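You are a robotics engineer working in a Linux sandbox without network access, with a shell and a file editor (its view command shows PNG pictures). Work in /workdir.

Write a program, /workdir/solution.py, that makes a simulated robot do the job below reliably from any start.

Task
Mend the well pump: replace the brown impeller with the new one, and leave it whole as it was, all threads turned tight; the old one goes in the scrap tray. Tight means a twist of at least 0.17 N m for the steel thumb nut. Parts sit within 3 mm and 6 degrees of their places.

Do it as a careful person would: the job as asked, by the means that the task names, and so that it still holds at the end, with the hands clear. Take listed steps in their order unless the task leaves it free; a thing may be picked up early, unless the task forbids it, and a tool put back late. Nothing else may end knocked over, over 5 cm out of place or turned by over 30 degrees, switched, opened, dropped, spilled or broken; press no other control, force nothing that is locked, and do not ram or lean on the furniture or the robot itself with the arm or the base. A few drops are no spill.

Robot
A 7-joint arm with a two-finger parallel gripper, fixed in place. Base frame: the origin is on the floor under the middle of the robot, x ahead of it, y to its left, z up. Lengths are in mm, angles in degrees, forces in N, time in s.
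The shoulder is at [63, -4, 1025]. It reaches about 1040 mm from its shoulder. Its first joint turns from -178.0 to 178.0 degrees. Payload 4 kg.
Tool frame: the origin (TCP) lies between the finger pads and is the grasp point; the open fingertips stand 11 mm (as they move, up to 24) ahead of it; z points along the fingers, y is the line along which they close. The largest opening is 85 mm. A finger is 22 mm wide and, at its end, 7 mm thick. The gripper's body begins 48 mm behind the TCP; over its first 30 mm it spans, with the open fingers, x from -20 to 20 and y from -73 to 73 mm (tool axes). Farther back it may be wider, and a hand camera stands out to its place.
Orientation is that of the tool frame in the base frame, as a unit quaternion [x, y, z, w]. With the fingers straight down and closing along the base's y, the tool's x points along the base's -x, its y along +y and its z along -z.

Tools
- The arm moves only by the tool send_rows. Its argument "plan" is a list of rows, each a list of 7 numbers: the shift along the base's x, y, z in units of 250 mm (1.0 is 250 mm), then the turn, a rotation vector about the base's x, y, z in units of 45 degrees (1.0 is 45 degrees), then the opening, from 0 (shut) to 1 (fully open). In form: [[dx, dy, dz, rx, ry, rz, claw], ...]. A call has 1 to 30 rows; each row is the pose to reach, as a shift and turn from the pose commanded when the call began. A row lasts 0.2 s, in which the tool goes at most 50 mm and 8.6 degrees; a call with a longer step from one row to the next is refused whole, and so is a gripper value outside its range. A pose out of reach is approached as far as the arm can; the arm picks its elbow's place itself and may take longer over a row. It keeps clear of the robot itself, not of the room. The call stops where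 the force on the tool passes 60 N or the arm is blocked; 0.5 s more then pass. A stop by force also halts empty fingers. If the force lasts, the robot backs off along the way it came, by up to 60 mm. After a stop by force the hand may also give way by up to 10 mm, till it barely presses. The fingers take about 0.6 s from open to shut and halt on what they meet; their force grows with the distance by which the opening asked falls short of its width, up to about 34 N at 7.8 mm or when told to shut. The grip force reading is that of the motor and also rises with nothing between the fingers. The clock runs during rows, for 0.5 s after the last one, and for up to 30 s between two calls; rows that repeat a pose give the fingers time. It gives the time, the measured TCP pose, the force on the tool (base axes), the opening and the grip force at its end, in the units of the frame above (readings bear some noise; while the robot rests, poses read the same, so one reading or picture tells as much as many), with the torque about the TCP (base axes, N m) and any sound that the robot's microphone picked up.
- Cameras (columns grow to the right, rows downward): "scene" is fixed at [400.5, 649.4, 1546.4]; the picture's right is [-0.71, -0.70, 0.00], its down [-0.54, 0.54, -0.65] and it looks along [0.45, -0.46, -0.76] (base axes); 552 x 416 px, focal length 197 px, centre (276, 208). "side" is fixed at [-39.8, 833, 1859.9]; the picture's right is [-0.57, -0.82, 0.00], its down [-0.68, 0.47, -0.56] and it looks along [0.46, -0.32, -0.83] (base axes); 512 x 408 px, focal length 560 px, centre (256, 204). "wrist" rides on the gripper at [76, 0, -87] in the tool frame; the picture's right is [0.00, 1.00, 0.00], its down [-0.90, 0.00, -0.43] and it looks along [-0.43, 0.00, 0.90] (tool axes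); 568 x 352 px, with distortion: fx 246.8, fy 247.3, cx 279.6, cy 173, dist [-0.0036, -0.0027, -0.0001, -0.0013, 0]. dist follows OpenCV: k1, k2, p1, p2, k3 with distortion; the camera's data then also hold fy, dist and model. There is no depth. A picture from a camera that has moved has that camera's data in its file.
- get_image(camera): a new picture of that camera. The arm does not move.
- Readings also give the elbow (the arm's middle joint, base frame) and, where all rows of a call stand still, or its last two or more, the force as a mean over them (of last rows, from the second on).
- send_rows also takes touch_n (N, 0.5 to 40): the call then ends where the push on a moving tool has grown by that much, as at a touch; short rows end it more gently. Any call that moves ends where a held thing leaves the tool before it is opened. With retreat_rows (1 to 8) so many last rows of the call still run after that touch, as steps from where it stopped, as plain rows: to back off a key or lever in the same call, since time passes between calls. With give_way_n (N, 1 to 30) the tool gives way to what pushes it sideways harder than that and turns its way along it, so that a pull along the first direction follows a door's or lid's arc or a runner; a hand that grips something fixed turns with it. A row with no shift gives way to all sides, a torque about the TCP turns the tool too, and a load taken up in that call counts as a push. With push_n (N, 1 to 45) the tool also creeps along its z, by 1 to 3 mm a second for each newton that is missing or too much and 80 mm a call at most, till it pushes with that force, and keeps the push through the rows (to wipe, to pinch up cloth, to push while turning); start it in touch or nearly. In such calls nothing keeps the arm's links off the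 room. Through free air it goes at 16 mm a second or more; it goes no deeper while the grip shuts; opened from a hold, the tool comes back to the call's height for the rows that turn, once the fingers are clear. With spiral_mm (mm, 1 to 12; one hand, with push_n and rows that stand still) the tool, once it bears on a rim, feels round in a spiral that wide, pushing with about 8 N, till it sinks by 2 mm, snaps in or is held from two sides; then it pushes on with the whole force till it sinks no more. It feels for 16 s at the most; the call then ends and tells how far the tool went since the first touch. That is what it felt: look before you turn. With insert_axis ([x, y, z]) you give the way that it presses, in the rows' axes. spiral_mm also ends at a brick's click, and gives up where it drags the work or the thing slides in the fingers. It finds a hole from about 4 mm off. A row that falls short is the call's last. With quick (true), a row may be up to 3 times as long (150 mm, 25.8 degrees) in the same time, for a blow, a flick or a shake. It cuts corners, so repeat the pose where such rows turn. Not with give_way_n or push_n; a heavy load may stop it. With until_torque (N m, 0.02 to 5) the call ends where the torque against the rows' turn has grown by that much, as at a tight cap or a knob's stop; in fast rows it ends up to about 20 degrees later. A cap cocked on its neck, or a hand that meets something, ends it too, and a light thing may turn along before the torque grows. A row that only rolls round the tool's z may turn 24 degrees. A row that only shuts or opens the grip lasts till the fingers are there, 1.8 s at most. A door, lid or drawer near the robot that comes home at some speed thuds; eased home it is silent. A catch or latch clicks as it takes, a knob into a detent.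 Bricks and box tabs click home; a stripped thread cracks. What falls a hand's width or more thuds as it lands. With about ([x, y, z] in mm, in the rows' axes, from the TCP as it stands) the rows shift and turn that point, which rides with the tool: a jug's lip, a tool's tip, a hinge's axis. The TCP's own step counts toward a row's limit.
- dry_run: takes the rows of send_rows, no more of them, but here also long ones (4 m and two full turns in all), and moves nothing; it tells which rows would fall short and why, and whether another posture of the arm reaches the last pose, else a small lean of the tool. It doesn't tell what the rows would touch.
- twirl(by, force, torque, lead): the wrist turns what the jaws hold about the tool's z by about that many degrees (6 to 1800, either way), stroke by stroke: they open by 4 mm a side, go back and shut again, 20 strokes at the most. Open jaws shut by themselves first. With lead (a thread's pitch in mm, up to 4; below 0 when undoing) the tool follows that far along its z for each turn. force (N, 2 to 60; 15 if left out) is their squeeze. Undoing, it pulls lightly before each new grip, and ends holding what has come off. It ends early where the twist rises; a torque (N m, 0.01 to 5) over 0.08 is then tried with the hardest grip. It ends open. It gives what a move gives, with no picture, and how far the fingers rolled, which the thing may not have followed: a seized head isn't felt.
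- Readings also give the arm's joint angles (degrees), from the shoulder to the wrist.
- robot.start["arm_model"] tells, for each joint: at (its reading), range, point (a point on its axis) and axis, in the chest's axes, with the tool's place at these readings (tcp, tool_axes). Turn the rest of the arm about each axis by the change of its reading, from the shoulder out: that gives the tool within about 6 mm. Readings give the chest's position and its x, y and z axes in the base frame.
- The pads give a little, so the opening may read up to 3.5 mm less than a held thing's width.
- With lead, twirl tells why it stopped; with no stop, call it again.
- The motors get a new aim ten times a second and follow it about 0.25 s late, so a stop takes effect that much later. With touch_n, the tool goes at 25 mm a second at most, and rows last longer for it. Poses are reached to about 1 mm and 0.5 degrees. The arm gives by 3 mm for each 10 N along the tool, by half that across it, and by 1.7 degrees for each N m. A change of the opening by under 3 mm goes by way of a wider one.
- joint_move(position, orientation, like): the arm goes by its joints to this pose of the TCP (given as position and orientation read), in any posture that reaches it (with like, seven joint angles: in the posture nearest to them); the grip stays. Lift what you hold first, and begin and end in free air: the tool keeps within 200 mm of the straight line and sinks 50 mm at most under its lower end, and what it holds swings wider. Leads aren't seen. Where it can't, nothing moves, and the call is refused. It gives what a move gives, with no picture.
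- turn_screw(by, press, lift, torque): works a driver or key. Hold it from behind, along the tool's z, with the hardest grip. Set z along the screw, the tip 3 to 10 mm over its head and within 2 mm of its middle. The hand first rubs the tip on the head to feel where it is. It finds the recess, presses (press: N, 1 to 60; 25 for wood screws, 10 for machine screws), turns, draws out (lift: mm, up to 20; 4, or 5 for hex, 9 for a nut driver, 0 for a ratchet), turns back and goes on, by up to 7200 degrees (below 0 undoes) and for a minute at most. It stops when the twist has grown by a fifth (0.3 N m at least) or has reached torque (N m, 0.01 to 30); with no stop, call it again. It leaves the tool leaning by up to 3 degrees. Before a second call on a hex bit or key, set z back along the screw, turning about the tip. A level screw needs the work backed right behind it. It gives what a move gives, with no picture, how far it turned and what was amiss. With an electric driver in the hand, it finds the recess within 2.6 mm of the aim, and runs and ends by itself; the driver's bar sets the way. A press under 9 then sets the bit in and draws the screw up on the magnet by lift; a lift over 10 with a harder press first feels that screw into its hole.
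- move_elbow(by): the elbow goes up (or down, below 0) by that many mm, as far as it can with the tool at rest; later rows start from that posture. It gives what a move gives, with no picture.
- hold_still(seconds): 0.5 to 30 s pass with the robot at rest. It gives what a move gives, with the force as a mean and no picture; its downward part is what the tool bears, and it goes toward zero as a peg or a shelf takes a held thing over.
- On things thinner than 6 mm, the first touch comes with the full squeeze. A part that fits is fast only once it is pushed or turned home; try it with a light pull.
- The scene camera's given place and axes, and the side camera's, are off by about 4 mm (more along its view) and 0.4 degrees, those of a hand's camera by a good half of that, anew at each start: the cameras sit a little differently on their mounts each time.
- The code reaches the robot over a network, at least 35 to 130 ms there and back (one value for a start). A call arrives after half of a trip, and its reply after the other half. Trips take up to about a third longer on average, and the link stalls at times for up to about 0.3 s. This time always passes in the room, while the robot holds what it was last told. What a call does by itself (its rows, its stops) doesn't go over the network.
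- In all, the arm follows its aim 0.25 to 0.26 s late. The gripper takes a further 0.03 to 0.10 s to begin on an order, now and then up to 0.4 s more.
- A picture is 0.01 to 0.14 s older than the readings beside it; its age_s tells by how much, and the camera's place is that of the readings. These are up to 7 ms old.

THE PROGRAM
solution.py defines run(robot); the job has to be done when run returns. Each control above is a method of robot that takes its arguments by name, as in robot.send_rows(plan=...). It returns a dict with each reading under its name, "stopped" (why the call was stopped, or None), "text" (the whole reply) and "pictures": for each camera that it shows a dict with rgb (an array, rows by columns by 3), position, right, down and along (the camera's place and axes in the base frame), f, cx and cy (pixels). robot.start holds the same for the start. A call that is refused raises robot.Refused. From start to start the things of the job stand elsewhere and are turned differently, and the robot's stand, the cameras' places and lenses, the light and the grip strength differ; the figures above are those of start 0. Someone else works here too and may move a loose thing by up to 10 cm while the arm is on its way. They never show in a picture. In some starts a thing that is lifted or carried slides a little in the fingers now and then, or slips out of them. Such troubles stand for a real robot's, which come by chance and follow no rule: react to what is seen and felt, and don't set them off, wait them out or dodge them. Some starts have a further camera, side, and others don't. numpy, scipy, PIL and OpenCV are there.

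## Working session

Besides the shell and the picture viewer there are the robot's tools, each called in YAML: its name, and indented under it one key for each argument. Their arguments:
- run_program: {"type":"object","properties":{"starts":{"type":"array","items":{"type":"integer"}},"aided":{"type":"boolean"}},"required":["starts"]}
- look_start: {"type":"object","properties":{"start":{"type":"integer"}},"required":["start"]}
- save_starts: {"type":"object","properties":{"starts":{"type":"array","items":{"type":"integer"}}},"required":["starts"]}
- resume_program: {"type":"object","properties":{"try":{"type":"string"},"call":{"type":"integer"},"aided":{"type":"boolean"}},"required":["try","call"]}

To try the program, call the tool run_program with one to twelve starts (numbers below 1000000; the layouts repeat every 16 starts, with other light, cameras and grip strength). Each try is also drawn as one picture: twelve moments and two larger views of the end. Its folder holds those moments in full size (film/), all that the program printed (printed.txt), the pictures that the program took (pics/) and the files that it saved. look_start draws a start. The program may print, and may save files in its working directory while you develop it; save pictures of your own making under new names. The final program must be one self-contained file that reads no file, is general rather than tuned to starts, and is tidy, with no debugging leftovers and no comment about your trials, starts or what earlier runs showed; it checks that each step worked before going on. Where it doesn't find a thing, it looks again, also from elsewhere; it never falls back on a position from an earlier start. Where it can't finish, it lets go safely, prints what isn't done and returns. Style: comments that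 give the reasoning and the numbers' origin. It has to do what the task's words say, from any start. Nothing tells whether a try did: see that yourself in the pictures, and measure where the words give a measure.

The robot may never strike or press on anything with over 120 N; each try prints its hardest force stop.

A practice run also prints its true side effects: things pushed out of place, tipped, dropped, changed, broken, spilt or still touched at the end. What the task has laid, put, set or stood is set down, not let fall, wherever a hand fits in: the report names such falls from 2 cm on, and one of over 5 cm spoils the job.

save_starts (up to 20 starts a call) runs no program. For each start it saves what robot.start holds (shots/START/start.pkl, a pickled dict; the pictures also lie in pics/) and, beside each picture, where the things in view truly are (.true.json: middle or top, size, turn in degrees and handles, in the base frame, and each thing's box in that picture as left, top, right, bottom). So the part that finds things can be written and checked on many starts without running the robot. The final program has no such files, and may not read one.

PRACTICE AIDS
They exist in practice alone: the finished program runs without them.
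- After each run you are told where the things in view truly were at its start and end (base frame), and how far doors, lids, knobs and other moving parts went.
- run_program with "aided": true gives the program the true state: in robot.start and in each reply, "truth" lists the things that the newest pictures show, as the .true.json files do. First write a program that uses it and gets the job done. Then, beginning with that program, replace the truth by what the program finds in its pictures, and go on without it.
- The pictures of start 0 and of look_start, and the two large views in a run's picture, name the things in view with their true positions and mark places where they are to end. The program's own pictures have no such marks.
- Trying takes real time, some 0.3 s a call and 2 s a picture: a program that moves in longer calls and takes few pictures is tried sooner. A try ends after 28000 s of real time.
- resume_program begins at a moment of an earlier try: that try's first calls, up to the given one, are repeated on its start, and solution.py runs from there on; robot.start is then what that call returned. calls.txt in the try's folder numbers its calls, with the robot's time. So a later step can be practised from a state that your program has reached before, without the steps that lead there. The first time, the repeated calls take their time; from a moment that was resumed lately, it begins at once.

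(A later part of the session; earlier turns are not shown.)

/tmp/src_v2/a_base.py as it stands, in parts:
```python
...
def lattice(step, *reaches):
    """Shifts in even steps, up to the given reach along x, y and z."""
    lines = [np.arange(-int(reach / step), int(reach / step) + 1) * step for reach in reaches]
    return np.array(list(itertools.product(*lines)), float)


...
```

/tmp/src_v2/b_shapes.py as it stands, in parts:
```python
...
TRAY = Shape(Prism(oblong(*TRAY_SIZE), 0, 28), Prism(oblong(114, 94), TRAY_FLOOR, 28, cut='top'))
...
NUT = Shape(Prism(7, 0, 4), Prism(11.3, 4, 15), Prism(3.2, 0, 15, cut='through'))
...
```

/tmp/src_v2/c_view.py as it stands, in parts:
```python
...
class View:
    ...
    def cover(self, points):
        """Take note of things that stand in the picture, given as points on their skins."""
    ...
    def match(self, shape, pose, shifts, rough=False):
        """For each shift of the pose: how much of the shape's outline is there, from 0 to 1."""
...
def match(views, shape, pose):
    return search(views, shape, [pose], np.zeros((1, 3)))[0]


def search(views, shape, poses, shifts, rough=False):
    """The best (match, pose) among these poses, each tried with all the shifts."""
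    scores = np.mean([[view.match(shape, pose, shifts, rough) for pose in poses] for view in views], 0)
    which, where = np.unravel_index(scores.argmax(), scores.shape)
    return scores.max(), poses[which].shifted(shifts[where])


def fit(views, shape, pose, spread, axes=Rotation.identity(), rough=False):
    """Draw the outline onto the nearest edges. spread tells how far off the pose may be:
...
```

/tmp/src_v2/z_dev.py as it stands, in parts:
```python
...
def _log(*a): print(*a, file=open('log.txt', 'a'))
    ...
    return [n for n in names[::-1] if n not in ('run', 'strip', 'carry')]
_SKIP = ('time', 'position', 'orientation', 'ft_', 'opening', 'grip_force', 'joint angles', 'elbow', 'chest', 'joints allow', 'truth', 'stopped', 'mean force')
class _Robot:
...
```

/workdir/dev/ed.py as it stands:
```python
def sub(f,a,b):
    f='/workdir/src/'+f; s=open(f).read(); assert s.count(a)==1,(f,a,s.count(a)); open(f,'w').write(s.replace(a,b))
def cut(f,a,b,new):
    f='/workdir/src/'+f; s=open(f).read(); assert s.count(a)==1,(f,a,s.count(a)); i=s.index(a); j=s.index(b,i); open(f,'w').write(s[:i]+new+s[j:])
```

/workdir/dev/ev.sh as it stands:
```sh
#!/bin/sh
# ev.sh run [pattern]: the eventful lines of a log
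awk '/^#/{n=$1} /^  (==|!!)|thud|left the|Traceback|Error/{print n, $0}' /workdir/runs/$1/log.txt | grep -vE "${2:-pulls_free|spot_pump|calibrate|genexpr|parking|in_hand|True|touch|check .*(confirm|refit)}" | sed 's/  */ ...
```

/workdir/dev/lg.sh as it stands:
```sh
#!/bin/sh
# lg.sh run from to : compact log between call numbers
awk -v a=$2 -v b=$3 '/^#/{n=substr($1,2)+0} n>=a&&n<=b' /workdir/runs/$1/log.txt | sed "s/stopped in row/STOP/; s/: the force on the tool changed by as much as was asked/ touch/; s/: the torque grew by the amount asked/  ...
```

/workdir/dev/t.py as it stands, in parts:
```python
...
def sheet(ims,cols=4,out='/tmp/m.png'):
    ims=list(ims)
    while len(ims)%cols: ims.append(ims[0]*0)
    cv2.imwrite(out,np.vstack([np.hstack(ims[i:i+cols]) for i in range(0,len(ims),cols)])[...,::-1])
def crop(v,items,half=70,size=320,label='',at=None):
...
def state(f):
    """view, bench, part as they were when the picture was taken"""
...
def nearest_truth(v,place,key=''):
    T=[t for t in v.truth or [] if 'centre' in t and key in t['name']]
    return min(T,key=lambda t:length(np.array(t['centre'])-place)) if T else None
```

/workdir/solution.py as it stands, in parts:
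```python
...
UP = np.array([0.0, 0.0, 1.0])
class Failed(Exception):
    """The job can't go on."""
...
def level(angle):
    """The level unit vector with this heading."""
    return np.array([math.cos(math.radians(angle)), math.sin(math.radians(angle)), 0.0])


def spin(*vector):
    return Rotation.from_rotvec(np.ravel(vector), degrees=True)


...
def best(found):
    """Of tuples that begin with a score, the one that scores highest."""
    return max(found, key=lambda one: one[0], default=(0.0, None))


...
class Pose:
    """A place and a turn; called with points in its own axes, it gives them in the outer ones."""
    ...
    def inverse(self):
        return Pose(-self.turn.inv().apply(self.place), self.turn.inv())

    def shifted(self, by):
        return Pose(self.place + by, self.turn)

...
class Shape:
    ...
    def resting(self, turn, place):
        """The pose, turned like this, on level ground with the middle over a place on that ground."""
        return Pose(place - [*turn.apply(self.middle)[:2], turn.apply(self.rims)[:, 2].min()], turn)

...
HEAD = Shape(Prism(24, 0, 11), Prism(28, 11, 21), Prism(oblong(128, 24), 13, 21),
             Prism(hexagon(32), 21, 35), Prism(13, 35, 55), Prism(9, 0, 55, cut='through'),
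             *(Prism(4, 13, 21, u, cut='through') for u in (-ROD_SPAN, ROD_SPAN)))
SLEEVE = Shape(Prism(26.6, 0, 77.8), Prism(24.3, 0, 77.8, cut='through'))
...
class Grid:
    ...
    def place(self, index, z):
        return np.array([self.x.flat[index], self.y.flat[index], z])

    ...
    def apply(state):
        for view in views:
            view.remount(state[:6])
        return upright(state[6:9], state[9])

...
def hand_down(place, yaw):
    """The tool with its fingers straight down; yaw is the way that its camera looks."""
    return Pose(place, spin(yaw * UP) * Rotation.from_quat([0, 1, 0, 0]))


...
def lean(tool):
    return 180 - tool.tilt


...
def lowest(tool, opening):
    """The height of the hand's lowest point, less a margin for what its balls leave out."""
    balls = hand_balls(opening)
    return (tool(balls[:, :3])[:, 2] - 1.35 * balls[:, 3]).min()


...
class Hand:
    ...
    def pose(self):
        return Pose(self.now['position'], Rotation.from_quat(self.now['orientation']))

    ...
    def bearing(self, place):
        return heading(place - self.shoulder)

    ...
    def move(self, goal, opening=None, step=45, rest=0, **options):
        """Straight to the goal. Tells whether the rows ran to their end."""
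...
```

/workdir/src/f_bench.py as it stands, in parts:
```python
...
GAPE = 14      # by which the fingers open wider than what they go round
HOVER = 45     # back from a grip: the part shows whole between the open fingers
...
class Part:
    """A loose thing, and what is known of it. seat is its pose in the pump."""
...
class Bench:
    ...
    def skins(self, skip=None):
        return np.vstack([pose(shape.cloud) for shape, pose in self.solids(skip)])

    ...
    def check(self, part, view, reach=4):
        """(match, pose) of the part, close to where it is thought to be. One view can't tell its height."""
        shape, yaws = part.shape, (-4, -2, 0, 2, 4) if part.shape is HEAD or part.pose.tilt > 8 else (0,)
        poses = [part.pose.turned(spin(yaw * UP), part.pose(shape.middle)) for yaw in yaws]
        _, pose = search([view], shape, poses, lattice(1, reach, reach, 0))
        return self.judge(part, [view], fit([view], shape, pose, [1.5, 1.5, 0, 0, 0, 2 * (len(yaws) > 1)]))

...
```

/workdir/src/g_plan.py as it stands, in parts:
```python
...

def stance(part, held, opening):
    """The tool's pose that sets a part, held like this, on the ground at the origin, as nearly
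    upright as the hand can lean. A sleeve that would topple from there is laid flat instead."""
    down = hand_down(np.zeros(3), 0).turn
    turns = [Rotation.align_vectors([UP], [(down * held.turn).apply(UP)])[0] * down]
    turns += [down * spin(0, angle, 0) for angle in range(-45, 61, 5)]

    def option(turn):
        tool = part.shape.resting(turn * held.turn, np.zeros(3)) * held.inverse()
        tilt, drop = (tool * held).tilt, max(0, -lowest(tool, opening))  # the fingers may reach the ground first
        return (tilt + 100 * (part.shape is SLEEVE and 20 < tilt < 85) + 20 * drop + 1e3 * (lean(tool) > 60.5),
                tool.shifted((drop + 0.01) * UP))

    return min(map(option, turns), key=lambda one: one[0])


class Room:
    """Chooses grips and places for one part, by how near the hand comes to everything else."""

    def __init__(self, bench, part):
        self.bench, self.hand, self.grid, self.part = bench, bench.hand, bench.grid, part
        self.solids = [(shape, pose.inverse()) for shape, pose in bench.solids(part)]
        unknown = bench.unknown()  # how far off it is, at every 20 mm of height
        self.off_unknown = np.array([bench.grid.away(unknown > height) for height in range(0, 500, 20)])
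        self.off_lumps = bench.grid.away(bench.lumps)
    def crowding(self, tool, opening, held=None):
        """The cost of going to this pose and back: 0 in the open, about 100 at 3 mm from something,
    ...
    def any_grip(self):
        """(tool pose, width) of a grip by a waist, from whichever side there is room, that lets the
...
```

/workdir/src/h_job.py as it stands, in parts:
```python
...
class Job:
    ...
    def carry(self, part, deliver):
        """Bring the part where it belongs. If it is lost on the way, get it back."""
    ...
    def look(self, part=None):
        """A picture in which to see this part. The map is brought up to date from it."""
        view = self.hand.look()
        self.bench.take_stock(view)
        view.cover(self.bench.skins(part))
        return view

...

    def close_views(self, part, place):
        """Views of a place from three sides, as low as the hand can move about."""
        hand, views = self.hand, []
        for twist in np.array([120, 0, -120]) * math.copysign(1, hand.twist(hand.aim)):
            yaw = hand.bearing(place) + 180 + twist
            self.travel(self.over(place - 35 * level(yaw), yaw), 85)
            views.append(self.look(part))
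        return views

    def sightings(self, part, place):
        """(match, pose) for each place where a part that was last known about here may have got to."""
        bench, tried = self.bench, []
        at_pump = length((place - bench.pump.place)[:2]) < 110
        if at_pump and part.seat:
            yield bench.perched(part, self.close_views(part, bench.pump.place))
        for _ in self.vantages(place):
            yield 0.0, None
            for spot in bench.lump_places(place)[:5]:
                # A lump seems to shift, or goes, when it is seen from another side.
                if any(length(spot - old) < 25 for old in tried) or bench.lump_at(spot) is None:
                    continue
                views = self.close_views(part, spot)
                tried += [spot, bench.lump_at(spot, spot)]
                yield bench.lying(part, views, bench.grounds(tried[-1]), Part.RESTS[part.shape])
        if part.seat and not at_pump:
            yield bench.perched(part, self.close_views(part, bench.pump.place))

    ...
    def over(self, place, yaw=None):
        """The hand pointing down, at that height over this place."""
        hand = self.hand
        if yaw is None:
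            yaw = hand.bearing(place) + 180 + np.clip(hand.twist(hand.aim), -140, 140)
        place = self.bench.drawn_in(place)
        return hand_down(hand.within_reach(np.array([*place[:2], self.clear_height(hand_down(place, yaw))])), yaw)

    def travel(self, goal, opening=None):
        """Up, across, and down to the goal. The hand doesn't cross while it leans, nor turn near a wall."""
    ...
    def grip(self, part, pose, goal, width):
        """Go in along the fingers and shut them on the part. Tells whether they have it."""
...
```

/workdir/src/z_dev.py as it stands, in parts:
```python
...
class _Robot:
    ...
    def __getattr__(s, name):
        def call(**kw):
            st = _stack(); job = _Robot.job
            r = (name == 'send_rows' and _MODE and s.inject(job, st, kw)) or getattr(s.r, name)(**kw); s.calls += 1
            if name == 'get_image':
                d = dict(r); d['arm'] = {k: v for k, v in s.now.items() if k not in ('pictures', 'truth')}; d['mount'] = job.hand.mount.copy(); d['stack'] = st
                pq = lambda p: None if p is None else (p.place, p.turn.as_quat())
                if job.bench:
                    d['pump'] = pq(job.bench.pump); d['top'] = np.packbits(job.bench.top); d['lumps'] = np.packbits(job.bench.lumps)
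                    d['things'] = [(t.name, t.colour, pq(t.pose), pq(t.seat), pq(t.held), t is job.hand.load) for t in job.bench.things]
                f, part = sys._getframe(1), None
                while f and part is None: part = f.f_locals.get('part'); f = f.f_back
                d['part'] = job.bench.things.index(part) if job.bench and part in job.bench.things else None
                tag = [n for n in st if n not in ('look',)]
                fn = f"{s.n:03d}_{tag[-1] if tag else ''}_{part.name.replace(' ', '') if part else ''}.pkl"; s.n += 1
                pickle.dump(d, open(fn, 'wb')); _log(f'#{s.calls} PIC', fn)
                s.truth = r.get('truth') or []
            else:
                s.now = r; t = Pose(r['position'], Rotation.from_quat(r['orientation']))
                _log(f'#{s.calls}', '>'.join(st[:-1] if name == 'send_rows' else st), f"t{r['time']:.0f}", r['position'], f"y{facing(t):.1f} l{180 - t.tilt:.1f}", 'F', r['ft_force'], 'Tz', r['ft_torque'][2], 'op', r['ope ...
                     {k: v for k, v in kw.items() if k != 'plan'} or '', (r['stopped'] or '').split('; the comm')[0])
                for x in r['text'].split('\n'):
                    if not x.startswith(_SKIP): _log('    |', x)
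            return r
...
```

```bash
cd /workdir && grep -n "stopped in" runs/018_start7/log.txt | grep -v "as much as was asked" | cut -c1-330; dev/lg.sh 018_start7 300 330 200
```

```text
#300 fetch>travel t677 [406.0,-329.9,901.5] y19.9 l0.3 F [-0.4,0.2,-1.1] Tz 0.0 op 85.2
    | stops so far: 1,the hardest at 102 N
#301 PIC 053_confirm_diffuser.pkl
  == check (diffuser) -> (0.65,P([ 406.29 -330.81  738.  ] yaw 178.0 tilt 180.0))  confirm
  == any_grip (diffuser) -> (P([ 405.28 -326.45  745.22] yaw 103.0 tilt 140.0),46)
#302 fetch>travel t683 [401.9,-310.0,901.9] y-175.8 l0.3 F [0.0,-1.0,0.5] Tz 0.02 op 60.6
    | stops so far: 1,the hardest at 102 N
#303 fetch>travel t686 [399.2,-297.3,901.1] y-77.2 l0.1 F [0.1,0.0,-0.4] Tz -0.03 op 60.6
    | stops so far: 1,the hardest at 102 N
#304 fetch>travel t689 [398.2,-297.6,900.9] y-76.9 l40.2 F [-0.2,-0.4,0.4] Tz 0.02 op 60.6
    | stops so far: 1,the hardest at 102 N
#305 fetch>travel t694 [399.4,-296.7,804.0] y-77.0 l40.2 F [-0.5,-0.4,-0.2] Tz -0.04 op 60.6 tn8
    | stops so far: 1,the hardest at 102 N
#306 fetch>travel t695 [399.3,-296.8,779.4] y-77.0 l40.2 F [0.6,0.2,0.4] Tz 0.0 op 60.6 tn8
    | stops so far: 1,the hardest at 102 N
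#307 fetch>travel t696 [399.3,-296.7,779.5] y-77.0 l40.2 F [0.3,0.4,-0.4] Tz 0.01 op 60.6
    | stops so far: 1,the hardest at 102 N
#308 PIC 054_confirm_diffuser.pkl
  == check (diffuser) -> (0.70,P([ 406.95 -330.57  738.  ] yaw 174.0 tilt 180.0))  confirm
#309 fetch>grip>fingers t698 [399.3,-296.7,779.5] y-77.0 l40.2 F [-0.2,0.5,0.5] Tz -0.03 op 60.6
    | stops so far: 1,the hardest at 102 N
#310 fetch>grip>creep t700 [405.6,-319.8,753.4] y-81.0 l40.1 F [0.2,-0.3,-0.2] Tz 0.01 op 60.6 tn8
    | stops so far: 1,the hardest at 102 N
#311 fetch>grip>creep t701 [406.4,-322.7,747.6] y-81.0 l40.1 F [0.7,0.2,0.4] Tz -0.02 op 60.6 tn8
    | stops so far: 1,the hardest at 102 N
#312 fetch>grip>creep t702 [406.9,-326.6,745.2] y-81.0 l39.7 F [1.2,-0.4,0.6] Tz -0.01 op 60.6 tn8
    | stops so far: 1,the hardest at 102 N
#313 fetch>grip>fingers t703 [406.7,-326.6,745.2] y-81.0 l39.7 F [-0.4,0.8,0.0] Tz -0.03 op 45.6
    | stops so far: 1,the hardest at 102 N
  == grip (diffuser) -> True
  == parking (diffuser) -> P([ 261.07 -638.01  745.2 ] yaw -148.9 tilt 120.0) [3s]
#314 fetch>park>travel>rise t710 [406.5,-326.0,932.9] y-81.0 l39.7 F [0.2,0.0,0.1] Tz -0.02 op 45.6
    | stops so far: 1,the hardest at 102 N
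#315 fetch>park>travel t712 [406.9,-326.3,932.7] y-81.1 l0.1 F [-0.3,0.2,0.0] Tz -0.03 op 45.6
    | stops so far: 1,the hardest at 102 N
#316 fetch>park>travel t717 [318.0,-523.9,931.1] y-246.3 l0.1 F [0.2,-0.8,-0.1] Tz 0.05 op 45.6
    | stops so far: 1,the hardest at 102 N
#317 fetch>park>travel t720 [274.4,-620.5,932.9] y31.2 l0.2 F [-0.6,0.3,-0.6] Tz 0.0 op 45.6
    | stops so far: 1,the hardest at 102 N
#318 PIC 055_check_hold_diffuser.pkl
  == in_hand (diffuser) -> P([ 1.55 -0.    8.07] yaw -78.4 tilt 39.7) was P([1.55 0.   8.07] yaw -78.4 tilt 39.7)
  == parking (diffuser) -> P([ 261.07 -638.01  745.2 ] yaw -148.9 tilt 120.0) [4s]
#319 fetch>park>set_down>travel t725 [274.5,-620.5,932.5] y31.3 l0.2 F [-0.7,0.3,0.3] Tz 0.02 op 45.6
    | stops so far: 1,the hardest at 102 N
#320 fetch>park>set_down>travel t729 [260.5,-637.4,932.3] y31.1 l60.1 F [0.3,0.2,-1.1] Tz 0.01 op 45.6
    | stops so far: 1,the hardest at 102 N
#321 fetch>park>set_down>travel t734 [261.0,-637.7,835.1] y31.1 l60.1 F [-0.6,-0.4,0.4] Tz 0.0 op 45.6 tn8
    | stops so far: 1,the hardest at 102 N
#322 fetch>park>set_down>travel t737 [259.4,-638.4,770.8] y31.1 l60.1 F [1.1,-0.6,-0.3] Tz -0.05 op 45.6 tn8
    | stops so far: 1,the hardest at 102 N
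#323 fetch>park>set_down>travel t738 [259.7,-638.4,771.2] y31.0 l59.9 F [0.3,0.0,-0.1] Tz -0.01 op 45.6
    | stops so far: 1,the hardest at 102 N
#324 fetch>park>set_down t741 [260.4,-637.4,744.9] y31.0 l60.0 F [-0.6,0.3,0.7] Tz -0.01 op 45.6 tn4 STOP 12 touch
    | stops so far: 1,the hardest at 102 N
#325 fetch>park>set_down>let_go>fingers t742 [261.0,-638.5,744.6] y31.0 l60.0 F [-0.3,-0.7,-0.2] Tz 0.03 op 59.7
    | stops so far: 1,the hardest at 102 N
#326 fetch>park>set_down>let_go t743 [293.3,-618.3,768.2] y31.0 l60.0 F [-0.6,0.6,0.1] Tz -0.01 op 59.7
    | stops so far: 1,the hardest at 102 N
#327 fetch>park>set_down>seek>sightings>vantages>travel>rise t746 [293.8,-618.0,932.4] y31.1 l59.9 F [-0.3,-0.6,0.2] Tz -0.02 op 59.7
    | stops so far: 1,the hardest at 102 N
#328 fetch>park>set_down>seek>sightings>vantages>travel t750 [294.3,-617.6,931.5] y31.2 l0.1 F [-0.4,0.7,0.2] Tz -0.02 op 85.2
    | stops so far: 1,the hardest at 102 N
#329 fetch>park>set_down>seek>sightings>vantages>travel t751 [265.7,-605.8,1040.7] y29.0 l0.4 F [0.8,0.4,-0.6] Tz -0.02 op 85.2
    | stops so far: 1,the hardest at 102 N
#330 PIC 056_vantages_diffuser.pkl
```

```bash
cd /workdir && grep -n -m1 -B12 "stops so far" runs/018_start7/log.txt | cut -c1-260; sed -i "s/'stopped', 'mean force')/'stopped', 'mean force', 'stops so far')/" src/z_dev.py; sed -i "s/                for x in r\['text'\].split('\\\\n'):/                if 'stops so far' in r['text'] and r['text'].split('stops so far')[1][:40] != getattr(_Robot, 'hard', ''): _Robot.hard = r['text'].split('stops so far')[1][:40]; _log('  !! HARD', _Robot.hard.split(chr(10))[0])\n&/" src/z_dev.py; grep -n HARD src/z_dev.py
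```

```text
175-#146 fetch>take>grip>creep>move t343 [463.3, -406.2, 849.8] y75.1 l0.0 F [-0.1, -0.5, 0.3] Tz -0.01 op 68.4 {'touch_n': 8} 
176-#147 fetch>take>grip>creep>move t344 [461.9, -406.5, 846.0] y75.1 l0.0 F [-0.6, -0.4, 0.1] Tz 0.04 op 68.4 {'touch_n': 8} 
177-#148 fetch>take>grip>fingers t345 [462.5, -406.7, 846.5] y75.1 l0.0 F [0.1, 0.0, 0.3] Tz -0.06 op 53.3  
178-  == grip (sleeve) -> True  
179-  == parking (sleeve) -> P([ 510.89 -502.98  802.51] yaw -93.1 tilt 180.0)  
180-#149 park>travel>rise>move t348 [461.7, -407.6, 965.6] y75.1 l0.1 F [1.1, 0.2, -3.6] Tz 0.01 op 53.3  
181-#150 park>travel>fly>move t350 [510.5, -502.2, 965.2] y86.6 l0.1 F [-0.1, -0.3, -3.4] Tz 0.03 op 53.3  
182-#151 PIC 014_check_hold_sleeve.pkl
183-  == in_hand (sleeve) -> P([-0.42  0.   82.3 ] yaw -149.9 tilt 180.0) was P([-0.42  0.   82.3 ] yaw -149.9 tilt 180.0)  
184-  == parking (sleeve) -> P([ 534.91 -478.98  802.51] yaw -90.2 tilt 180.0)  
185-  == INJECT sleeve pump-rel [ -29.77 -107.26  249.4 ]
186-#155 park>set_down>travel>fly>move t362 [517.8, -503.4, 969.6] y-266.7 l3.6 F [0.0, 0.0, -0.1] Tz 0.04 op 0.2  injected
187:    | stops so far: 1, the hardest at 102 N
63:                if 'stops so far' in r['text'] and r['text'].split('stops so far')[1][:40] != getattr(_Robot, 'hard', ''): _Robot.hard = r['text'].split('stops so far')[1][:40]; _log('  !! HARD', _Robot.hard.split(chr(10))[0])
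```

```bash
cd /workdir && cat > /tmp/e8.py <<'E'
exec(open('/workdir/dev/ed.py').read())
cut('g_plan.py','def stance(part, held, opening):','class Room:','''def stance(part, held, opening):
    """(cost, tool pose) that sets a part, held like this, on the ground at the origin: upright if
    the hand can lean so far, or else in the rest that is next best. What is let go between two
    rests rocks, and may fall over again; the tall sleeve does so soonest."""
    down = hand_down(np.zeros(3), 0).turn
    turns = [Rotation.align_vectors([UP], [(down * held.turn).apply(UP)])[0] * down]
    turns += [down * spin(0, angle, 0) for angle in range(-45, 61, 5)]

    def option(turn):
        tool = part.shape.resting(turn * held.turn, np.zeros(3)) * held.inverse()
        drop = max(0, -lowest(tool, opening))  # the fingers may reach the ground first
        cost = min(rest + (4 if part.shape is SLEEVE else 2) * abs((tool * held).tilt - rest)
                   for rest, _ in Part.RESTS[part.shape])
        return cost + 20 * drop + 1e3 * (lean(tool) > 60.5), tool.shifted((drop + 0.01) * UP)

    return min(map(option, turns), key=lambda one: one[0])


''')
sub('f_bench.py',"        shape, yaws = part.shape, (-4, -2, 0, 2, 4) if part.shape is HEAD or part.pose.tilt > 8 else (0,)",
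"        shape, yaws = part.shape, (-4, -2, 0, 2, 4) if part.shape is HEAD or 8 < part.pose.tilt < 172 else (0,)")
cut('h_job.py','    def close_views(self, part, place):','    def sightings','''    def close_views(self, part, place):
        """Views of a place from three sides. Where there is room, the hand comes down warily to
        just over the part's size: from higher up, a nut is only 15 pixels wide."""
        hand, bench, views = self.hand, self.bench, []
        size = math.hypot(2 * part.shape.radius, part.shape.height)
        for twist in np.array([120, 0, -120]) * math.copysign(1, hand.twist(hand.aim)):
            yaw = hand.bearing(place) + 180 + twist
            self.travel(self.over(place - 30 * level(yaw), yaw), 85)
            lows = [hand_down([*hand.aim.place[:2], z], yaw) for z in np.arange(bench.z + size + HOVER, hand.aim.place[2], 30)]
            room = Room(bench, part)
            low = next((tool for tool in lows if room.crowding(tool, 85) < 60), None)
            if low:
                hand.move(low, step=5, touch_n=6)
            views.append(self.look(part))
        return views

''')
E
python /tmp/e8.py
cat >> src/z_dev.py <<'E'

_park = Job.park
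def _park2(self, part):
    r = _park(self, part)
    if _MODE == 'flip' and sys._getframe(1).f_code.co_name == '<lambda>' and part.name in _P.split():
        for lie in range(1 + (part is not self.nuts[0])):
            _log('  == LIE', lie)
            part.pose = part.pose * Pose(part.shape.height * UP, spin(180, 0, 0))
            goal, width = Room(self.bench, part).any_grip()
            self.travel(goal * Pose(-HOVER * UP), width + GAPE)
            if self.grip(part, part.pose, goal, width): _park(self, part)
        _log('  == TRUE')
        self.carry(part, lambda part: _park(self, part))
        if part.name == _P.split()[-1] and part is not self.nuts[0]: raise Failed('end of test')
    return r
Job.park = _park2
E
sed -i "s/(name == 'send_rows' and _MODE and s.inject/(name == 'send_rows' and _MODE in ('drop', 'tumble') and s.inject/" src/z_dev.py
./build.sh flip "'nut'"; tail -1 solution.py
```

```text
1926 solution.py
_MODE = 'flip'; _P = 'nut'
```

run_program:
  starts: [0,3,9,13]
  aided: true

```text
start 0: the program ran to its end; ended at 653 s after 275 calls; force stops 0; side effects: none; picture: runs/019_start0/film.png
truly, at the start (base frame, mm): impeller middle [438.0, 350.0, 729.0], turned -15.0 degrees; steel sleeve middle [548.0, 463.0, 803.0], turned -45.0 degrees; brass pump head middle [548.0, 463.0, 859.0], turned -45.0 degrees; steel thumb nut middle [511.0, 500.0, 860.0], turned -45.0 degrees; steel thumb nut middle [585.0, 426.0, 860.0], turned -45.0 degrees; scrap tray top [427.0, 569.0, 724.0], turned -20.0 degrees
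truly, at the end (base frame, mm): impeller middle [438.0, 350.0, 729.0], turned -15.0 degrees; steel sleeve middle [548.0, 463.0, 803.0], turned -45.0 degrees; brass pump head middle [548.0, 463.0, 859.0], turned -45.0 degrees; steel thumb nut middle [536.0, 343.0, 727.0], turned -33.0 degrees; steel thumb nut middle [608.0, 319.0, 727.0], turned 129.0 degrees; scrap tray top [427.0, 569.0, 724.0], turned -20.0 degrees; scrap tray middle [427.0, 569.0, 734.0], turned -20.0 degrees; pump leaflet middle [809.0, 608.0, 853.0], turned -60.0 degrees
Stopped: end of test.
Not done: scrap the brown impeller, fit the new impeller, close the pump, tighten the nuts, check the scrap tray.

start 3: the program ran to its end; ended at 960 s after 395 calls; force stops 0; side effects: none; picture: runs/019_start3/film.png
truly, at the start (base frame, mm): impeller middle [464.0, 454.0, 729.0], turned -151.0 degrees; steel sleeve middle [371.0, 428.0, 803.0], turned -45.0 degrees; brass pump head middle [371.0, 428.0, 859.0], turned -45.0 degrees; steel thumb nut middle [335.0, 464.0, 860.0], turned -45.0 degrees; steel thumb nut middle [408.0, 391.0, 860.0], turned -45.0 degrees; scrap tray top [227.0, 559.0, 724.0], turned 55.0 degrees; scrap tray middle [227.0, 559.0, 734.0], turned 55.0 degrees
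truly, at the end (base frame, mm): impeller middle [464.0, 454.0, 729.0], turned -151.0 degrees; steel sleeve middle [371.0, 428.0, 803.0], turned -45.0 degrees; brass pump head middle [371.0, 428.0, 859.0], turned -45.0 degrees; steel thumb nut middle [466.0, 319.0, 727.0], turned 97.0 degrees; steel thumb nut middle [539.0, 404.0, 727.0], turned 163.0 degrees; scrap tray top [227.0, 559.0, 724.0], turned 55.0 degrees; scrap tray middle [227.0, 559.0, 734.0], turned 55.0 degrees; pump leaflet middle [461.0, 711.0, 853.0], turned -57.0 degrees
Stopped: end of test.
Not done: scrap the brown impeller, fit the new impeller, close the pump, tighten the nuts, check the scrap tray.

start 9: the program ran to its end; ended at 845 s after 349 calls; force stops 0; side effects: none; picture: runs/019_start9/film.png
truly, at the start (base frame, mm): impeller middle [365.0, 473.0, 729.0], turned -96.0 degrees; steel sleeve middle [477.0, 534.0, 803.0], turned -45.0 degrees; brass pump head middle [477.0, 534.0, 859.0], turned -45.0 degrees; steel thumb nut middle [441.0, 571.0, 860.0], turned -45.0 degrees; steel thumb nut middle [514.0, 497.0, 860.0], turned -45.0 degrees; scrap tray top [273.0, 642.0, 724.0], turned -173.0 degrees; scrap tray middle [273.0, 642.0, 734.0], turned -173.0 degrees
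truly, at the end (base frame, mm): impeller middle [365.0, 473.0, 729.0], turned -96.0 degrees; steel sleeve middle [477.0, 534.0, 803.0], turned -45.0 degrees; brass pump head middle [477.0, 534.0, 859.0], turned -45.0 degrees; steel thumb nut middle [441.0, 425.0, 727.0], turned 134.0 degrees; steel thumb nut middle [550.0, 403.0, 727.0], turned -153.0 degrees; scrap tray top [273.0, 642.0, 724.0], turned -173.0 degrees; scrap tray middle [273.0, 642.0, 734.0], turned -173.0 degrees; pump leaflet middle [713.0, 696.0, 853.0], turned -32.0 degrees
Stopped: end of test.
Not done: scrap the brown impeller, fit the new impeller, close the pump, tighten the nuts, check the scrap tray.

start 13: the program ran to its end; ended at 776 s after 320 calls; force stops 0; side effects: none; picture: runs/019_start13/film.png
truly, at the start (base frame, mm): impeller middle [448.0, 540.0, 729.0], turned 75.0 degrees; steel sleeve middle [510.0, 465.0, 803.0], turned 0.0 degrees; brass pump head middle [510.0, 465.0, 859.0], turned 0.0 degrees; steel thumb nut middle [458.0, 465.0, 860.0], turned 0.0 degrees; steel thumb nut middle [562.0, 465.0, 860.0], turned 0.0 degrees; scrap tray top [281.0, 427.0, 724.0], turned 33.0 degrees
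truly, at the end (base frame, mm): impeller middle [448.0, 540.0, 729.0], turned 75.0 degrees; steel sleeve middle [510.0, 465.0, 803.0], turned 0.0 degrees; brass pump head middle [510.0, 465.0, 859.0], turned 0.0 degrees; steel thumb nut middle [368.0, 500.0, 727.0], turned -133.0 degrees; steel thumb nut middle [514.0, 384.0, 732.0], turned -125.0 degrees; scrap tray top [278.0, 425.0, 724.0], turned 30.0 degrees; scrap tray middle [278.0, 425.0, 734.0], turned 30.0 degrees
Stopped: the nut is not to be seen.
Not done: scrap the brown impeller, fit the new impeller, close the pump, tighten the nuts, check the scrap tray.
```

```bash
cd /workdir && for k in 0 3 9 13; do echo == $k; dev/ev.sh 019_start$k 'pulls_free|spot_pump|calibrate|genexpr|in_hand|True|touch|take_stock|tighten|perched|parking' 130| head -60; done
```

```text
== 0
#72 == LIE 0
#72 == any_grip (nut) -> (P([440.1 439.29 746] yaw -169.8 tilt 180.0), 23.50) [2s] 
#109 == lying (nut) -> (0.64, P([344.15 496.34 720] yaw 0.0 tilt 0.0)) 
#109 == SEEK nut pump-rel [167.72 120.31 7] tilt 0 ('err', ([-0.15, -0.34, -0]), 'true tilt', 0)
#109 == TRUE
#112 == check (nut) -> (0.74, P([344.58 496.22 720] yaw 0.0 tilt 0.0)) confirm
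#115 == check (nut) -> (0.62, P([344.57 495.89 720] yaw 0.0 tilt 0.0)) confirm
#179 == LIE 0
#179 == any_grip (nut) -> (P([439.27 438.99 746] yaw -163.5 tilt 180.0), 23.50) [2s] 
#216 == lying (nut) -> (0.64, P([347.23 497.77 720] yaw 0.0 tilt 0.0)) 
#216 == SEEK nut pump-rel [166.55 117.12 7] tilt 0 ('err', ([-0.23, 0.23, -0]), 'true tilt', 0)
#216 == LIE 1
#216 == any_grip (nut) -> (P([340.47 495.96 746] yaw -165.0 tilt 180.0), 23.50) [3s] 
#254 == lying (nut) -> (0.62, P([357.06 491.03 720] yaw 0.0 tilt 0.0)) 
#254 == SEEK nut pump-rel [154.84 114.95 7] tilt 0 ('err', ([-0.06, -0.03, -0]), 'true tilt', 0)
#254 == TRUE
#257 == check (nut) -> (0.73, P([356.78 491.25 720] yaw 0.0 tilt 0.0)) confirm
#260 == check (nut) -> (0.72, P([357.04 491.19 720] yaw 0.0 tilt 0.0)) confirm
== 3
#73 == LIE 0
#73 == any_grip (nut) -> (P([455.77 295.56 746] yaw -41.4 tilt 180.0), 23.50) [2s] 
#111 == lying (nut) -> (0.62, P([631.63 287.83 720] yaw 0.0 tilt 0.0)) 
#111 == SEEK nut pump-rel [-283.06 -84.86 7] tilt 0 ('err', ([-0.63, 0.17, -0]), 'true tilt', 0)
#111 == TRUE
#114 == check (nut) -> (0.74, P([631.35 288.01 720] yaw 0.0 tilt 0.0)) confirm
#117 == check (nut) -> (0.59, P([631.62 287.73 720] yaw 0.0 tilt 0.0)) confirm
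#182 == LIE 0
#182 == any_grip (nut) -> (P([456.04 296.54 746] yaw -52.2 tilt 180.0), 23.50) [2s] 
#220 == lying (nut) -> (0.58, P([643.93 248.42 720] yaw 0.0 tilt 0.0)) 
#220 == SEEK nut pump-rel [-319.62 -65.67 7] tilt 0 ('err', ([ 0.07, 0.58, -0]), 'true tilt', 0)
#220 == LIE 1
#220 == any_grip (nut) -> (P([638.13 258.45 744] yaw -60.0 tilt 130.0), 23.50) [2s] 
#261 == lying (nut) -> (0.38, P([472.97 349.99 731] yaw -90.0 tilt 90.0)) 
#272 == lying (nut) -> (0.00, None) 
#281 == lying (nut) -> (0.00, None) 
#299 == lying (nut) -> (0.00, None) 
#317 == lying (nut) -> (0.00, None) 
#331 == SEEK nut pump-rel [-132. -11.22 11] tilt 90 ('err', ([0.29, 0.5 , 0]), 'true tilt', 90)
#331 == TRUE
#334 == check (nut) -> (0.38, P([472.9 349.85 731] yaw -116.6 tilt 90.0)) confirm
#334 == any_grip (nut) -> (P([471.98 336.74 752] yaw -94.0 tilt 170.0), 23.50) 
#338 == check (nut) -> (0.47, P([472.77 350.71 731] yaw -108.4 tilt 90.0)) confirm
#370 == lying (nut) -> (0.65, P([633.35 263.34 720] yaw 0.0 tilt 0.0)) 
#370 == SEEK nut pump-rel [-301.59 -68.75 7] tilt 0 ('err', ([-0.35, -0.34, -0]), 'true tilt', 0)
#373 == check (nut) -> (0.78, P([633.29 263.23 720] yaw 0.0 tilt 0.0)) confirm
#378 == check (nut) -> (0.68, P([633.46 263.26 720] yaw 0.0 tilt 0.0)) confirm
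== 9
#72 == LIE 0
#72 == any_grip (nut) -> (P([549.45 402.33 746] yaw -52.8 tilt 180.0), 23.50) [2s] 
#110 == lying (nut) -> (0.61, P([573.17 308.13 720] yaw 0.0 tilt 0.0)) 
#110 == SEEK nut pump-rel [-227.4 92.09 7] tilt 0 ('err', ([-0.17, -0.13, -0]), 'true tilt', 0)
#110 == TRUE
#113 == check (nut) -> (0.77, P([572.75 308.32 720] yaw 0.0 tilt 0.0)) confirm
#116 == check (nut) -> (0.63, P([572.74 308.83 720] yaw 0.0 tilt 0.0)) confirm
#181 == LIE 0
#181 == any_grip (nut) -> (P([440.84 426.62 746] yaw -98.1 tilt 180.0), 23.50) [3s] 
#219 == lying (nut) -> (0.59, P([435.19 365.05 720] yaw 0.0 tilt 0.0)) 
#219 == SEEK nut pump-rel [-89.56 149.33 7] tilt 0 ('err', ([-0.19, -0.05, -0]), 'true tilt', 0)
#219 == LIE 1
#219 == any_grip (nut) -> (P([429.4 375.09 744] yaw -60.0 tilt 130.0), 23.50) 
#270 == lying (nut) -> (0.38, P([458.67 438.45 731] yaw -173.0 tilt 90.0)) 
#285 == lying (nut) -> (0.00, None) 
#299 == SEEK nut pump-rel [-49.25 86.36 11] tilt 90 ('err', ([-0.18, -0.1 , 0]), 'true tilt', 90)
#299 == TRUE
#301 == check (nut) -> (0.31, P([458.32 439.87 731] yaw 179.7 tilt 90.0)) confirm
#301 == any_grip (nut) -> (P([435.29 440.08 748] yaw 179.5 tilt 150.0), 23.50) 
#308 == check (nut) -> (0.41, P([460.39 437.77 731] yaw 179.6 tilt 90.0)) confirm
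#330 == check (nut) -> (0.78, P([489.3 366.53 720] yaw -34.8 tilt 0.0)) confirm
#334 == check (nut) -> (0.69, P([489.39 366.23 720] yaw -34.8 tilt 0.0)) confirm
== 13
#72 == LIE 0
#72 == any_grip (nut) -> (P([366.44 513.55 746] yaw -169.8 tilt 180.0), 23.50) [3s] 
#111 == lying (nut) -> (0.67, P([363.91 400.23 720] yaw 0.0 tilt 0.0)) 
#111 == SEEK nut pump-rel [-145.85 -64.58 7] tilt 0 ('err', ([ 0.09, -0.23, -0]), 'true tilt', 0)
#111 == TRUE
#114 == check (nut) -> (0.75, P([363.33 400.3 720] yaw 0.0 tilt 0.0)) confirm
#117 == check (nut) -> (0.58, P([363.55 400.21 720] yaw 0.0 tilt 0.0)) confirm
#120 == grip (nut) -> False 
#139 == lying (nut) -> (0.67, P([363.88 400.07 720] yaw 0.0 tilt 0.0)) 
#139 == SEEK nut pump-rel [-145.89 -64.74 7] tilt 0 ('err', ([ 0.12, -0.07, -0]), 'true tilt', 0)
#142 == check (nut) -> (0.77, P([363.49 400.31 720] yaw 0.0 tilt 0.0)) confirm
#145 == check (nut) -> (0.65, P([363.66 399.9 720] yaw 0.0 tilt 0.0)) confirm
#212 == LIE 0
#212 == any_grip (nut) -> (P([353.67 548.7 746] yaw -85.9 tilt 180.0), 23.50) [2s] 
#253 == lying (nut) -> (0.70, P([363.52 399.43 720] yaw 0.0 tilt 0.0)) 
#253 == SEEK nut pump-rel [-146.25 -65.39 7] tilt 0 ('err', ([ 0.48, 0.57, -0]), 'true tilt', 0)
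#253 == LIE 1
#253 == any_grip (nut) -> (P([369.27 393.68 746] yaw -45.0 tilt 140.0), 23.50) 
#304 == lying (nut) -> (0.00, None) 
#318 !! seek (nut) Failed('the nut is not to be seen')
#318 !! set_down (nut) Failed('the nut is not to be seen')
```

```bash
cd /workdir && dev/lg.sh 019_start13 116 121 200; grep -n "PIC" runs/019_start3/log.txt | awk '{print $1,$3}' | sed -n '28,50p' | tr '\n' ' '; echo; grep -n "PIC" runs/019_start9/log.txt | awk '{print $1,$3}' | sed -n '28,50p'| tr '\n' ' '; echo; grep -n "PIC" runs/019_start13/log.txt | awk '{print $1,$3}' | sed -n '32,54p'| tr '\n' ' '
```

```text
#116 fetch>travel t285 [364.0,399.5,792.1] y-10.0 l0.3 F [-0.3,0.8,-0.2] Tz 0.0 op 37.6
#117 PIC 016_confirm_nut.pkl
  == check (nut) -> (0.58,P([363.55 400.21 720.1 ] yaw 0.0 tilt 0.0))  confirm
#118 fetch>grip>fingers t287 [364.0,399.4,792.3] y-10.0 l0.3 F [0.5,-0.1,0.3] Tz -0.01 op 37.6
#119 fetch>grip>creep t289 [362.8,398.5,770.3] y-10.0 l0.3 F [0.5,-0.6,1.2] Tz 0.06 op 37.6 tn8 STOP 8 touch
#120 fetch>grip t290 [364.7,398.4,791.7] y-10.1 l0.2 F [-0.7,0.3,-0.3] Tz -0.01 op 37.6
  == grip (nut) -> False
#121 fetch>seek>sightings>vantages>travel>rise t292 [362.2,400.1,923.3] y-10.0 l0.2 F [-0.5,-0.6,0.8] Tz 0.0 op 37.6
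314:#257 027_close_views_nut.pkl 318:#261 028_close_views_nut.pkl 323:#265 029_close_views_nut.pkl 327:#269 030_close_views_nut.pkl 330:#272 031_close_views_nut.pkl 333:#274 032_vantages_nut.pkl 335:#276 033_close_views_nut.pkl 337:#278 034_close_views_nut.pkl 340:#281 035_close_views_nut.pkl 344:#284 036_vantages_nut.pkl 346:#286 037_vantages_nut.pkl 348:#288 038_vantages_nut.pkl 352:#292 039_close_views_nut.pkl 356:#296 040_close_views_nut.pkl 359:#299 041_close_views_nut.pkl 363:#302 042_vantages_nut.pkl 367:#306 043_close_views_nut.pkl 373:#312 044_close_views_nut.pkl 378:#317 045_close_views_nut.pkl 382:#320 046_vantages_nut.pkl 385:#323 047_close_views_nut.pkl 389:#327 048_close_views_nut.pkl 393:#331 049_close_views_nut.pkl 
311:#255 027_close_views_nut.pkl 315:#258 028_vantages_nut.pkl 319:#262 029_close_views_nut.pkl 323:#266 030_close_views_nut.pkl 327:#270 031_close_views_nut.pkl 333:#275 032_close_views_nut.pkl 338:#280 033_close_views_nut.pkl 343:#285 034_close_views_nut.pkl 347:#288 035_vantages_nut.pkl 349:#290 036_vantages_nut.pkl 351:#292 037_vantages_nut.pkl 353:#294 038_vantages_nut.pkl 355:#296 039_vantages_nut.pkl 358:#299 040_vantages_nut.pkl 363:#301 041_confirm_nut.pkl 372:#308 042_confirm_nut.pkl 385:#318 043_check_hold_nut.pkl 400:#330 044_confirm_nut.pkl 406:#334 045_confirm_nut.pkl 417:#342 046_check_hold_nut.pkl 
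300:#248 031_close_views_nut.pkl 305:#253 032_close_views_nut.pkl 329:#270 033_check_hold_nut.pkl 344:#283 034_close_views_nut.pkl 347:#286 035_close_views_nut.pkl 350:#289 036_close_views_nut.pkl 354:#292 037_vantages_nut.pkl 358:#296 038_close_views_nut.pkl 362:#300 039_close_views_nut.pkl 366:#304 040_close_views_nut.pkl 370:#307 041_vantages_nut.pkl 372:#309 042_vantages_nut.pkl 374:#311 043_vantages_nut.pkl 376:#313 044_vantages_nut.pkl 378:#315 045_vantages_nut.pkl 381:#318 046_vantages_nut.pkl 
```

```bash
cd /workdir && cat > /tmp/t56.py <<'E'
exec(open('/workdir/dev/t.py').read())
last=None
for f in sorted(glob.glob('runs/019_start13/*.pkl'))[7:22]:
    v,B,part=state(f); T=[t for t in v.truth if 'tray' in t['name']]
    print(f[-28:],B.tray.pose.place,round(B.tray.pose.yaw),T and (T[0].get('centre'),T[0]['yaw']))
ims=[]
for n in (15,16):
    v,B,part=state(glob.glob(f'runs/019_start13/{n:03d}*.pkl')[0]); ims.append(crop(v,[(NUT,part.pose),(TRAY,B.tray.pose)],half=150,size=450))
sheet(ims,2)
E
python /tmp/t56.py
```

```text
019_start13/007_take_nut.pkl [280.81 425.73 720.1 ] 31 (None, 33.0)
art13/008_check_hold_nut.pkl [280.81 425.73 720.1 ] 31 (None, 33.0)
art13/009_check_hold_nut.pkl [280.81 425.73 720.1 ] 31 (None, 33.0)
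start13/010_vantages_nut.pkl [280.81 425.73 720.1 ] 31 (None, 33.0)
start13/011_vantages_nut.pkl [280.81 425.73 720.1 ] 31 (None, 33.0)
rt13/012_close_views_nut.pkl [280.81 425.73 720.1 ] 31 (None, 33.0)
rt13/013_close_views_nut.pkl [280.81 425.73 720.1 ] 31 (None, 33.0)
rt13/014_close_views_nut.pkl [280.81 425.73 720.1 ] 31 (None, 33.0)
_start13/015_confirm_nut.pkl [280.81 425.73 720.1 ] 31 (None, 33.0)
_start13/016_confirm_nut.pkl [280.81 425.73 720.1 ] 31 (None, 33.0)
start13/017_vantages_nut.pkl [280.81 425.73 720.1 ] 31 (None, 33.0)
start13/018_vantages_nut.pkl [280.81 425.73 720.1 ] 31 (None, 33.0)
rt13/019_close_views_nut.pkl [280.81 425.73 720.1 ] 31 (None, 33.0)
rt13/020_close_views_nut.pkl [280.81 425.73 720.1 ] 31 (None, 33.0)
rt13/021_close_views_nut.pkl [280.81 425.73 720.1 ] 31 (None, 33.0)
```

View /tmp/m.png

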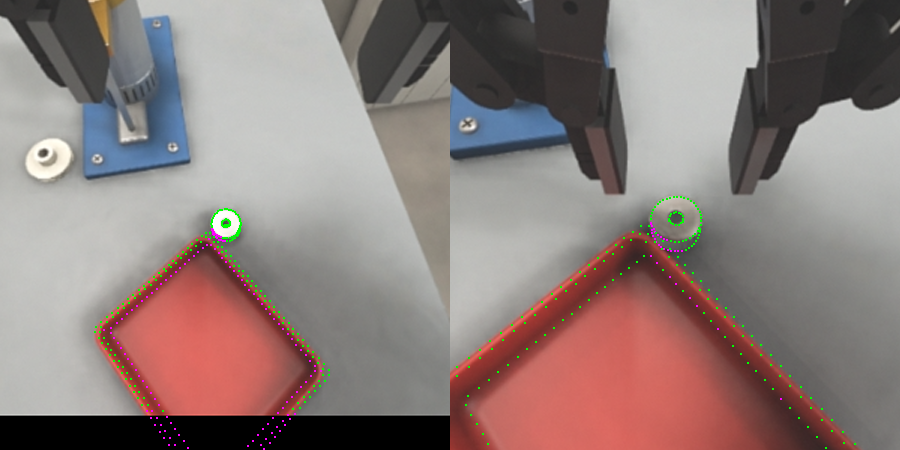

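```bash
cd /workdir && cat > /tmp/t57.py <<'E'
exec(open('/workdir/dev/t.py').read())
v,B,part=state(glob.glob('runs/019_start13/015*.pkl')[0]); R=Room(B,part)
print(B.tray.pose.inverse()(part.pose.place))
print([(y,round(min(999,R.crowding(hand_down(part.pose([0,0,28]),y),37.5)))) for y in range(-180,180,10)])
for n in (15,16,18,19):
    v,B,part=state(glob.glob(f'runs/019_start13/{n:03d}*.pkl')[0]); v.cover(B.skins(B.tray)); p=fit([v],TRAY,B.tray.pose,[2,2,0,0,0,2]); print(p.place,p.yaw,match([v],TRAY,p),match([v],TRAY,B.tray.pose))
print([t for t in v.truth if 'tray' in t['name']])
E
python /tmp/t57.py
```

```text
[ 57.76 -64.96   0.  ]
[(-180, 999), (-170, 999), (-160, 999), (-150, 999), (-140, 999), (-130, 999), (-120, 999), (-110, 999), (-100, 999), (-90, 999), (-80, 999), (-70, 999), (-60, 999), (-50, 399), (-40, 397), (-30, 387), (-20, 308), (-10, 297), (0, 999), (10, 999), (20, 999), (30, 999), (40, 999), (50, 999), (60, 999), (70, 999), (80, 999), (90, 999), (100, 999), (110, 999), (120, 999), (130, 399), (140, 398), (150, 388), (160, 311), (170, 311)]
[281.77 424.6  720.1 ] 32.55313775627656 0.5909189430202586 0.6104902553129211
[281.44 425.95 720.1 ] 31.895996991572698 0.48321611266157055 0.48254955890911316
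[282.43 427.14 720.1 ] 32.78307062184473 0.6726835033933924 0.6406583863572399
[280.95 425.55 720.1 ] 32.7263208463202 0.09558746623342841 0.09206719341374445
[{'name': 'scrap tray', 'top': [281.0, 427.0, 724.0], 'size': [108.0, 88.0], 'yaw': 33.0}, {'name': 'scrap tray', 'centre': [281.0, 427.0, 734.0], 'size': [120.0, 100.0, 28.0], 'yaw': 33.0, 'tilt': 0, 'foot_top_z': [720.0, 748.0]}]
```

```bash
cd /workdir && cat > /tmp/nutsets.py <<'E'
def g(n,r): return glob.glob(f'/workdir/runs/{r}/{n:03d}_*.pkl')[0]
SIDE=[('019_start3',(26,27,28),[473,350]),('019_start9',(29,30,31),[458.5,438.4]),('019_start13',(38,39,40),[514,384]),('018_start0',(12,13,14),[610,317])]
def load(r,ns,at):
    S=[state(g(n,r)) for n in ns]; B,part=S[-1][1:]; V=[s[0] for s in S]
    T=nearest_truth(V[-1],np.array([*at,730]),'nut')
    return V,B,part,T
E
cat > /tmp/t58.py <<'E'
exec(open('/workdir/dev/t.py').read()); exec(open('/tmp/nutsets.py').read())
ims=[]
for r,ns,at in SIDE[:3]:
    V,B,part,T=load(r,ns,at); print(T,[round(v.tool.place[2]) for v in V])
    poses=[NUT.resting(spin(y*UP)*spin(0,90,0),np.array([*T['centre'][:2],720.1])) for y in range(0,360,5)]
    s,p=search(V,NUT,poses,lattice(0.5,2,2,0)); print(s,p(NUT.middle),p.axis,[round(match([v],NUT,p),2) for v in V])
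    ims+=[crop(v,[],half=28,size=230,at=p(NUT.middle)) for v in V]+[crop(v,[(NUT,p)],half=28,size=230) for v in V]
sheet(ims,6)
E
python /tmp/t58.py
```

```text
{'name': 'steel thumb nut', 'centre': [473.0, 343.0, 732.0], 'size': [24.0, 24.0, 15.0], 'yaw': 175.0, 'tilt': 90, 'foot_top_z': [717.0, 746.0]} [791, 791, 851]
0.4020195688945451 [473.  342.5 731.4] [-0.09 -1.    0.  ] [np.float64(0.43), np.float64(0.41), np.float64(0.36)]
{'name': 'steel thumb nut', 'centre': [451.0, 438.0, 732.0], 'size': [24.0, 24.0, 15.0], 'yaw': 93.0, 'tilt': 90, 'foot_top_z': [717.0, 747.0]} [792, 852, 852]
0.36450992483812494 [451.  438.  731.4] [-1.  0.  0.] [np.float64(0.35), np.float64(0.35), np.float64(0.39)]
{'name': 'steel thumb nut', 'centre': [514.0, 384.0, 732.0], 'size': [24.0, 24.0, 15.0], 'yaw': -125.0, 'tilt': 90, 'foot_top_z': [719.0, 745.0]} [791, 912, 913]
0.35549383299869736 [513.5 383.5 731.4] [ 0.82 -0.57  0.  ] [np.float64(0.37), np.float64(0.3), np.float64(0.4)]
```

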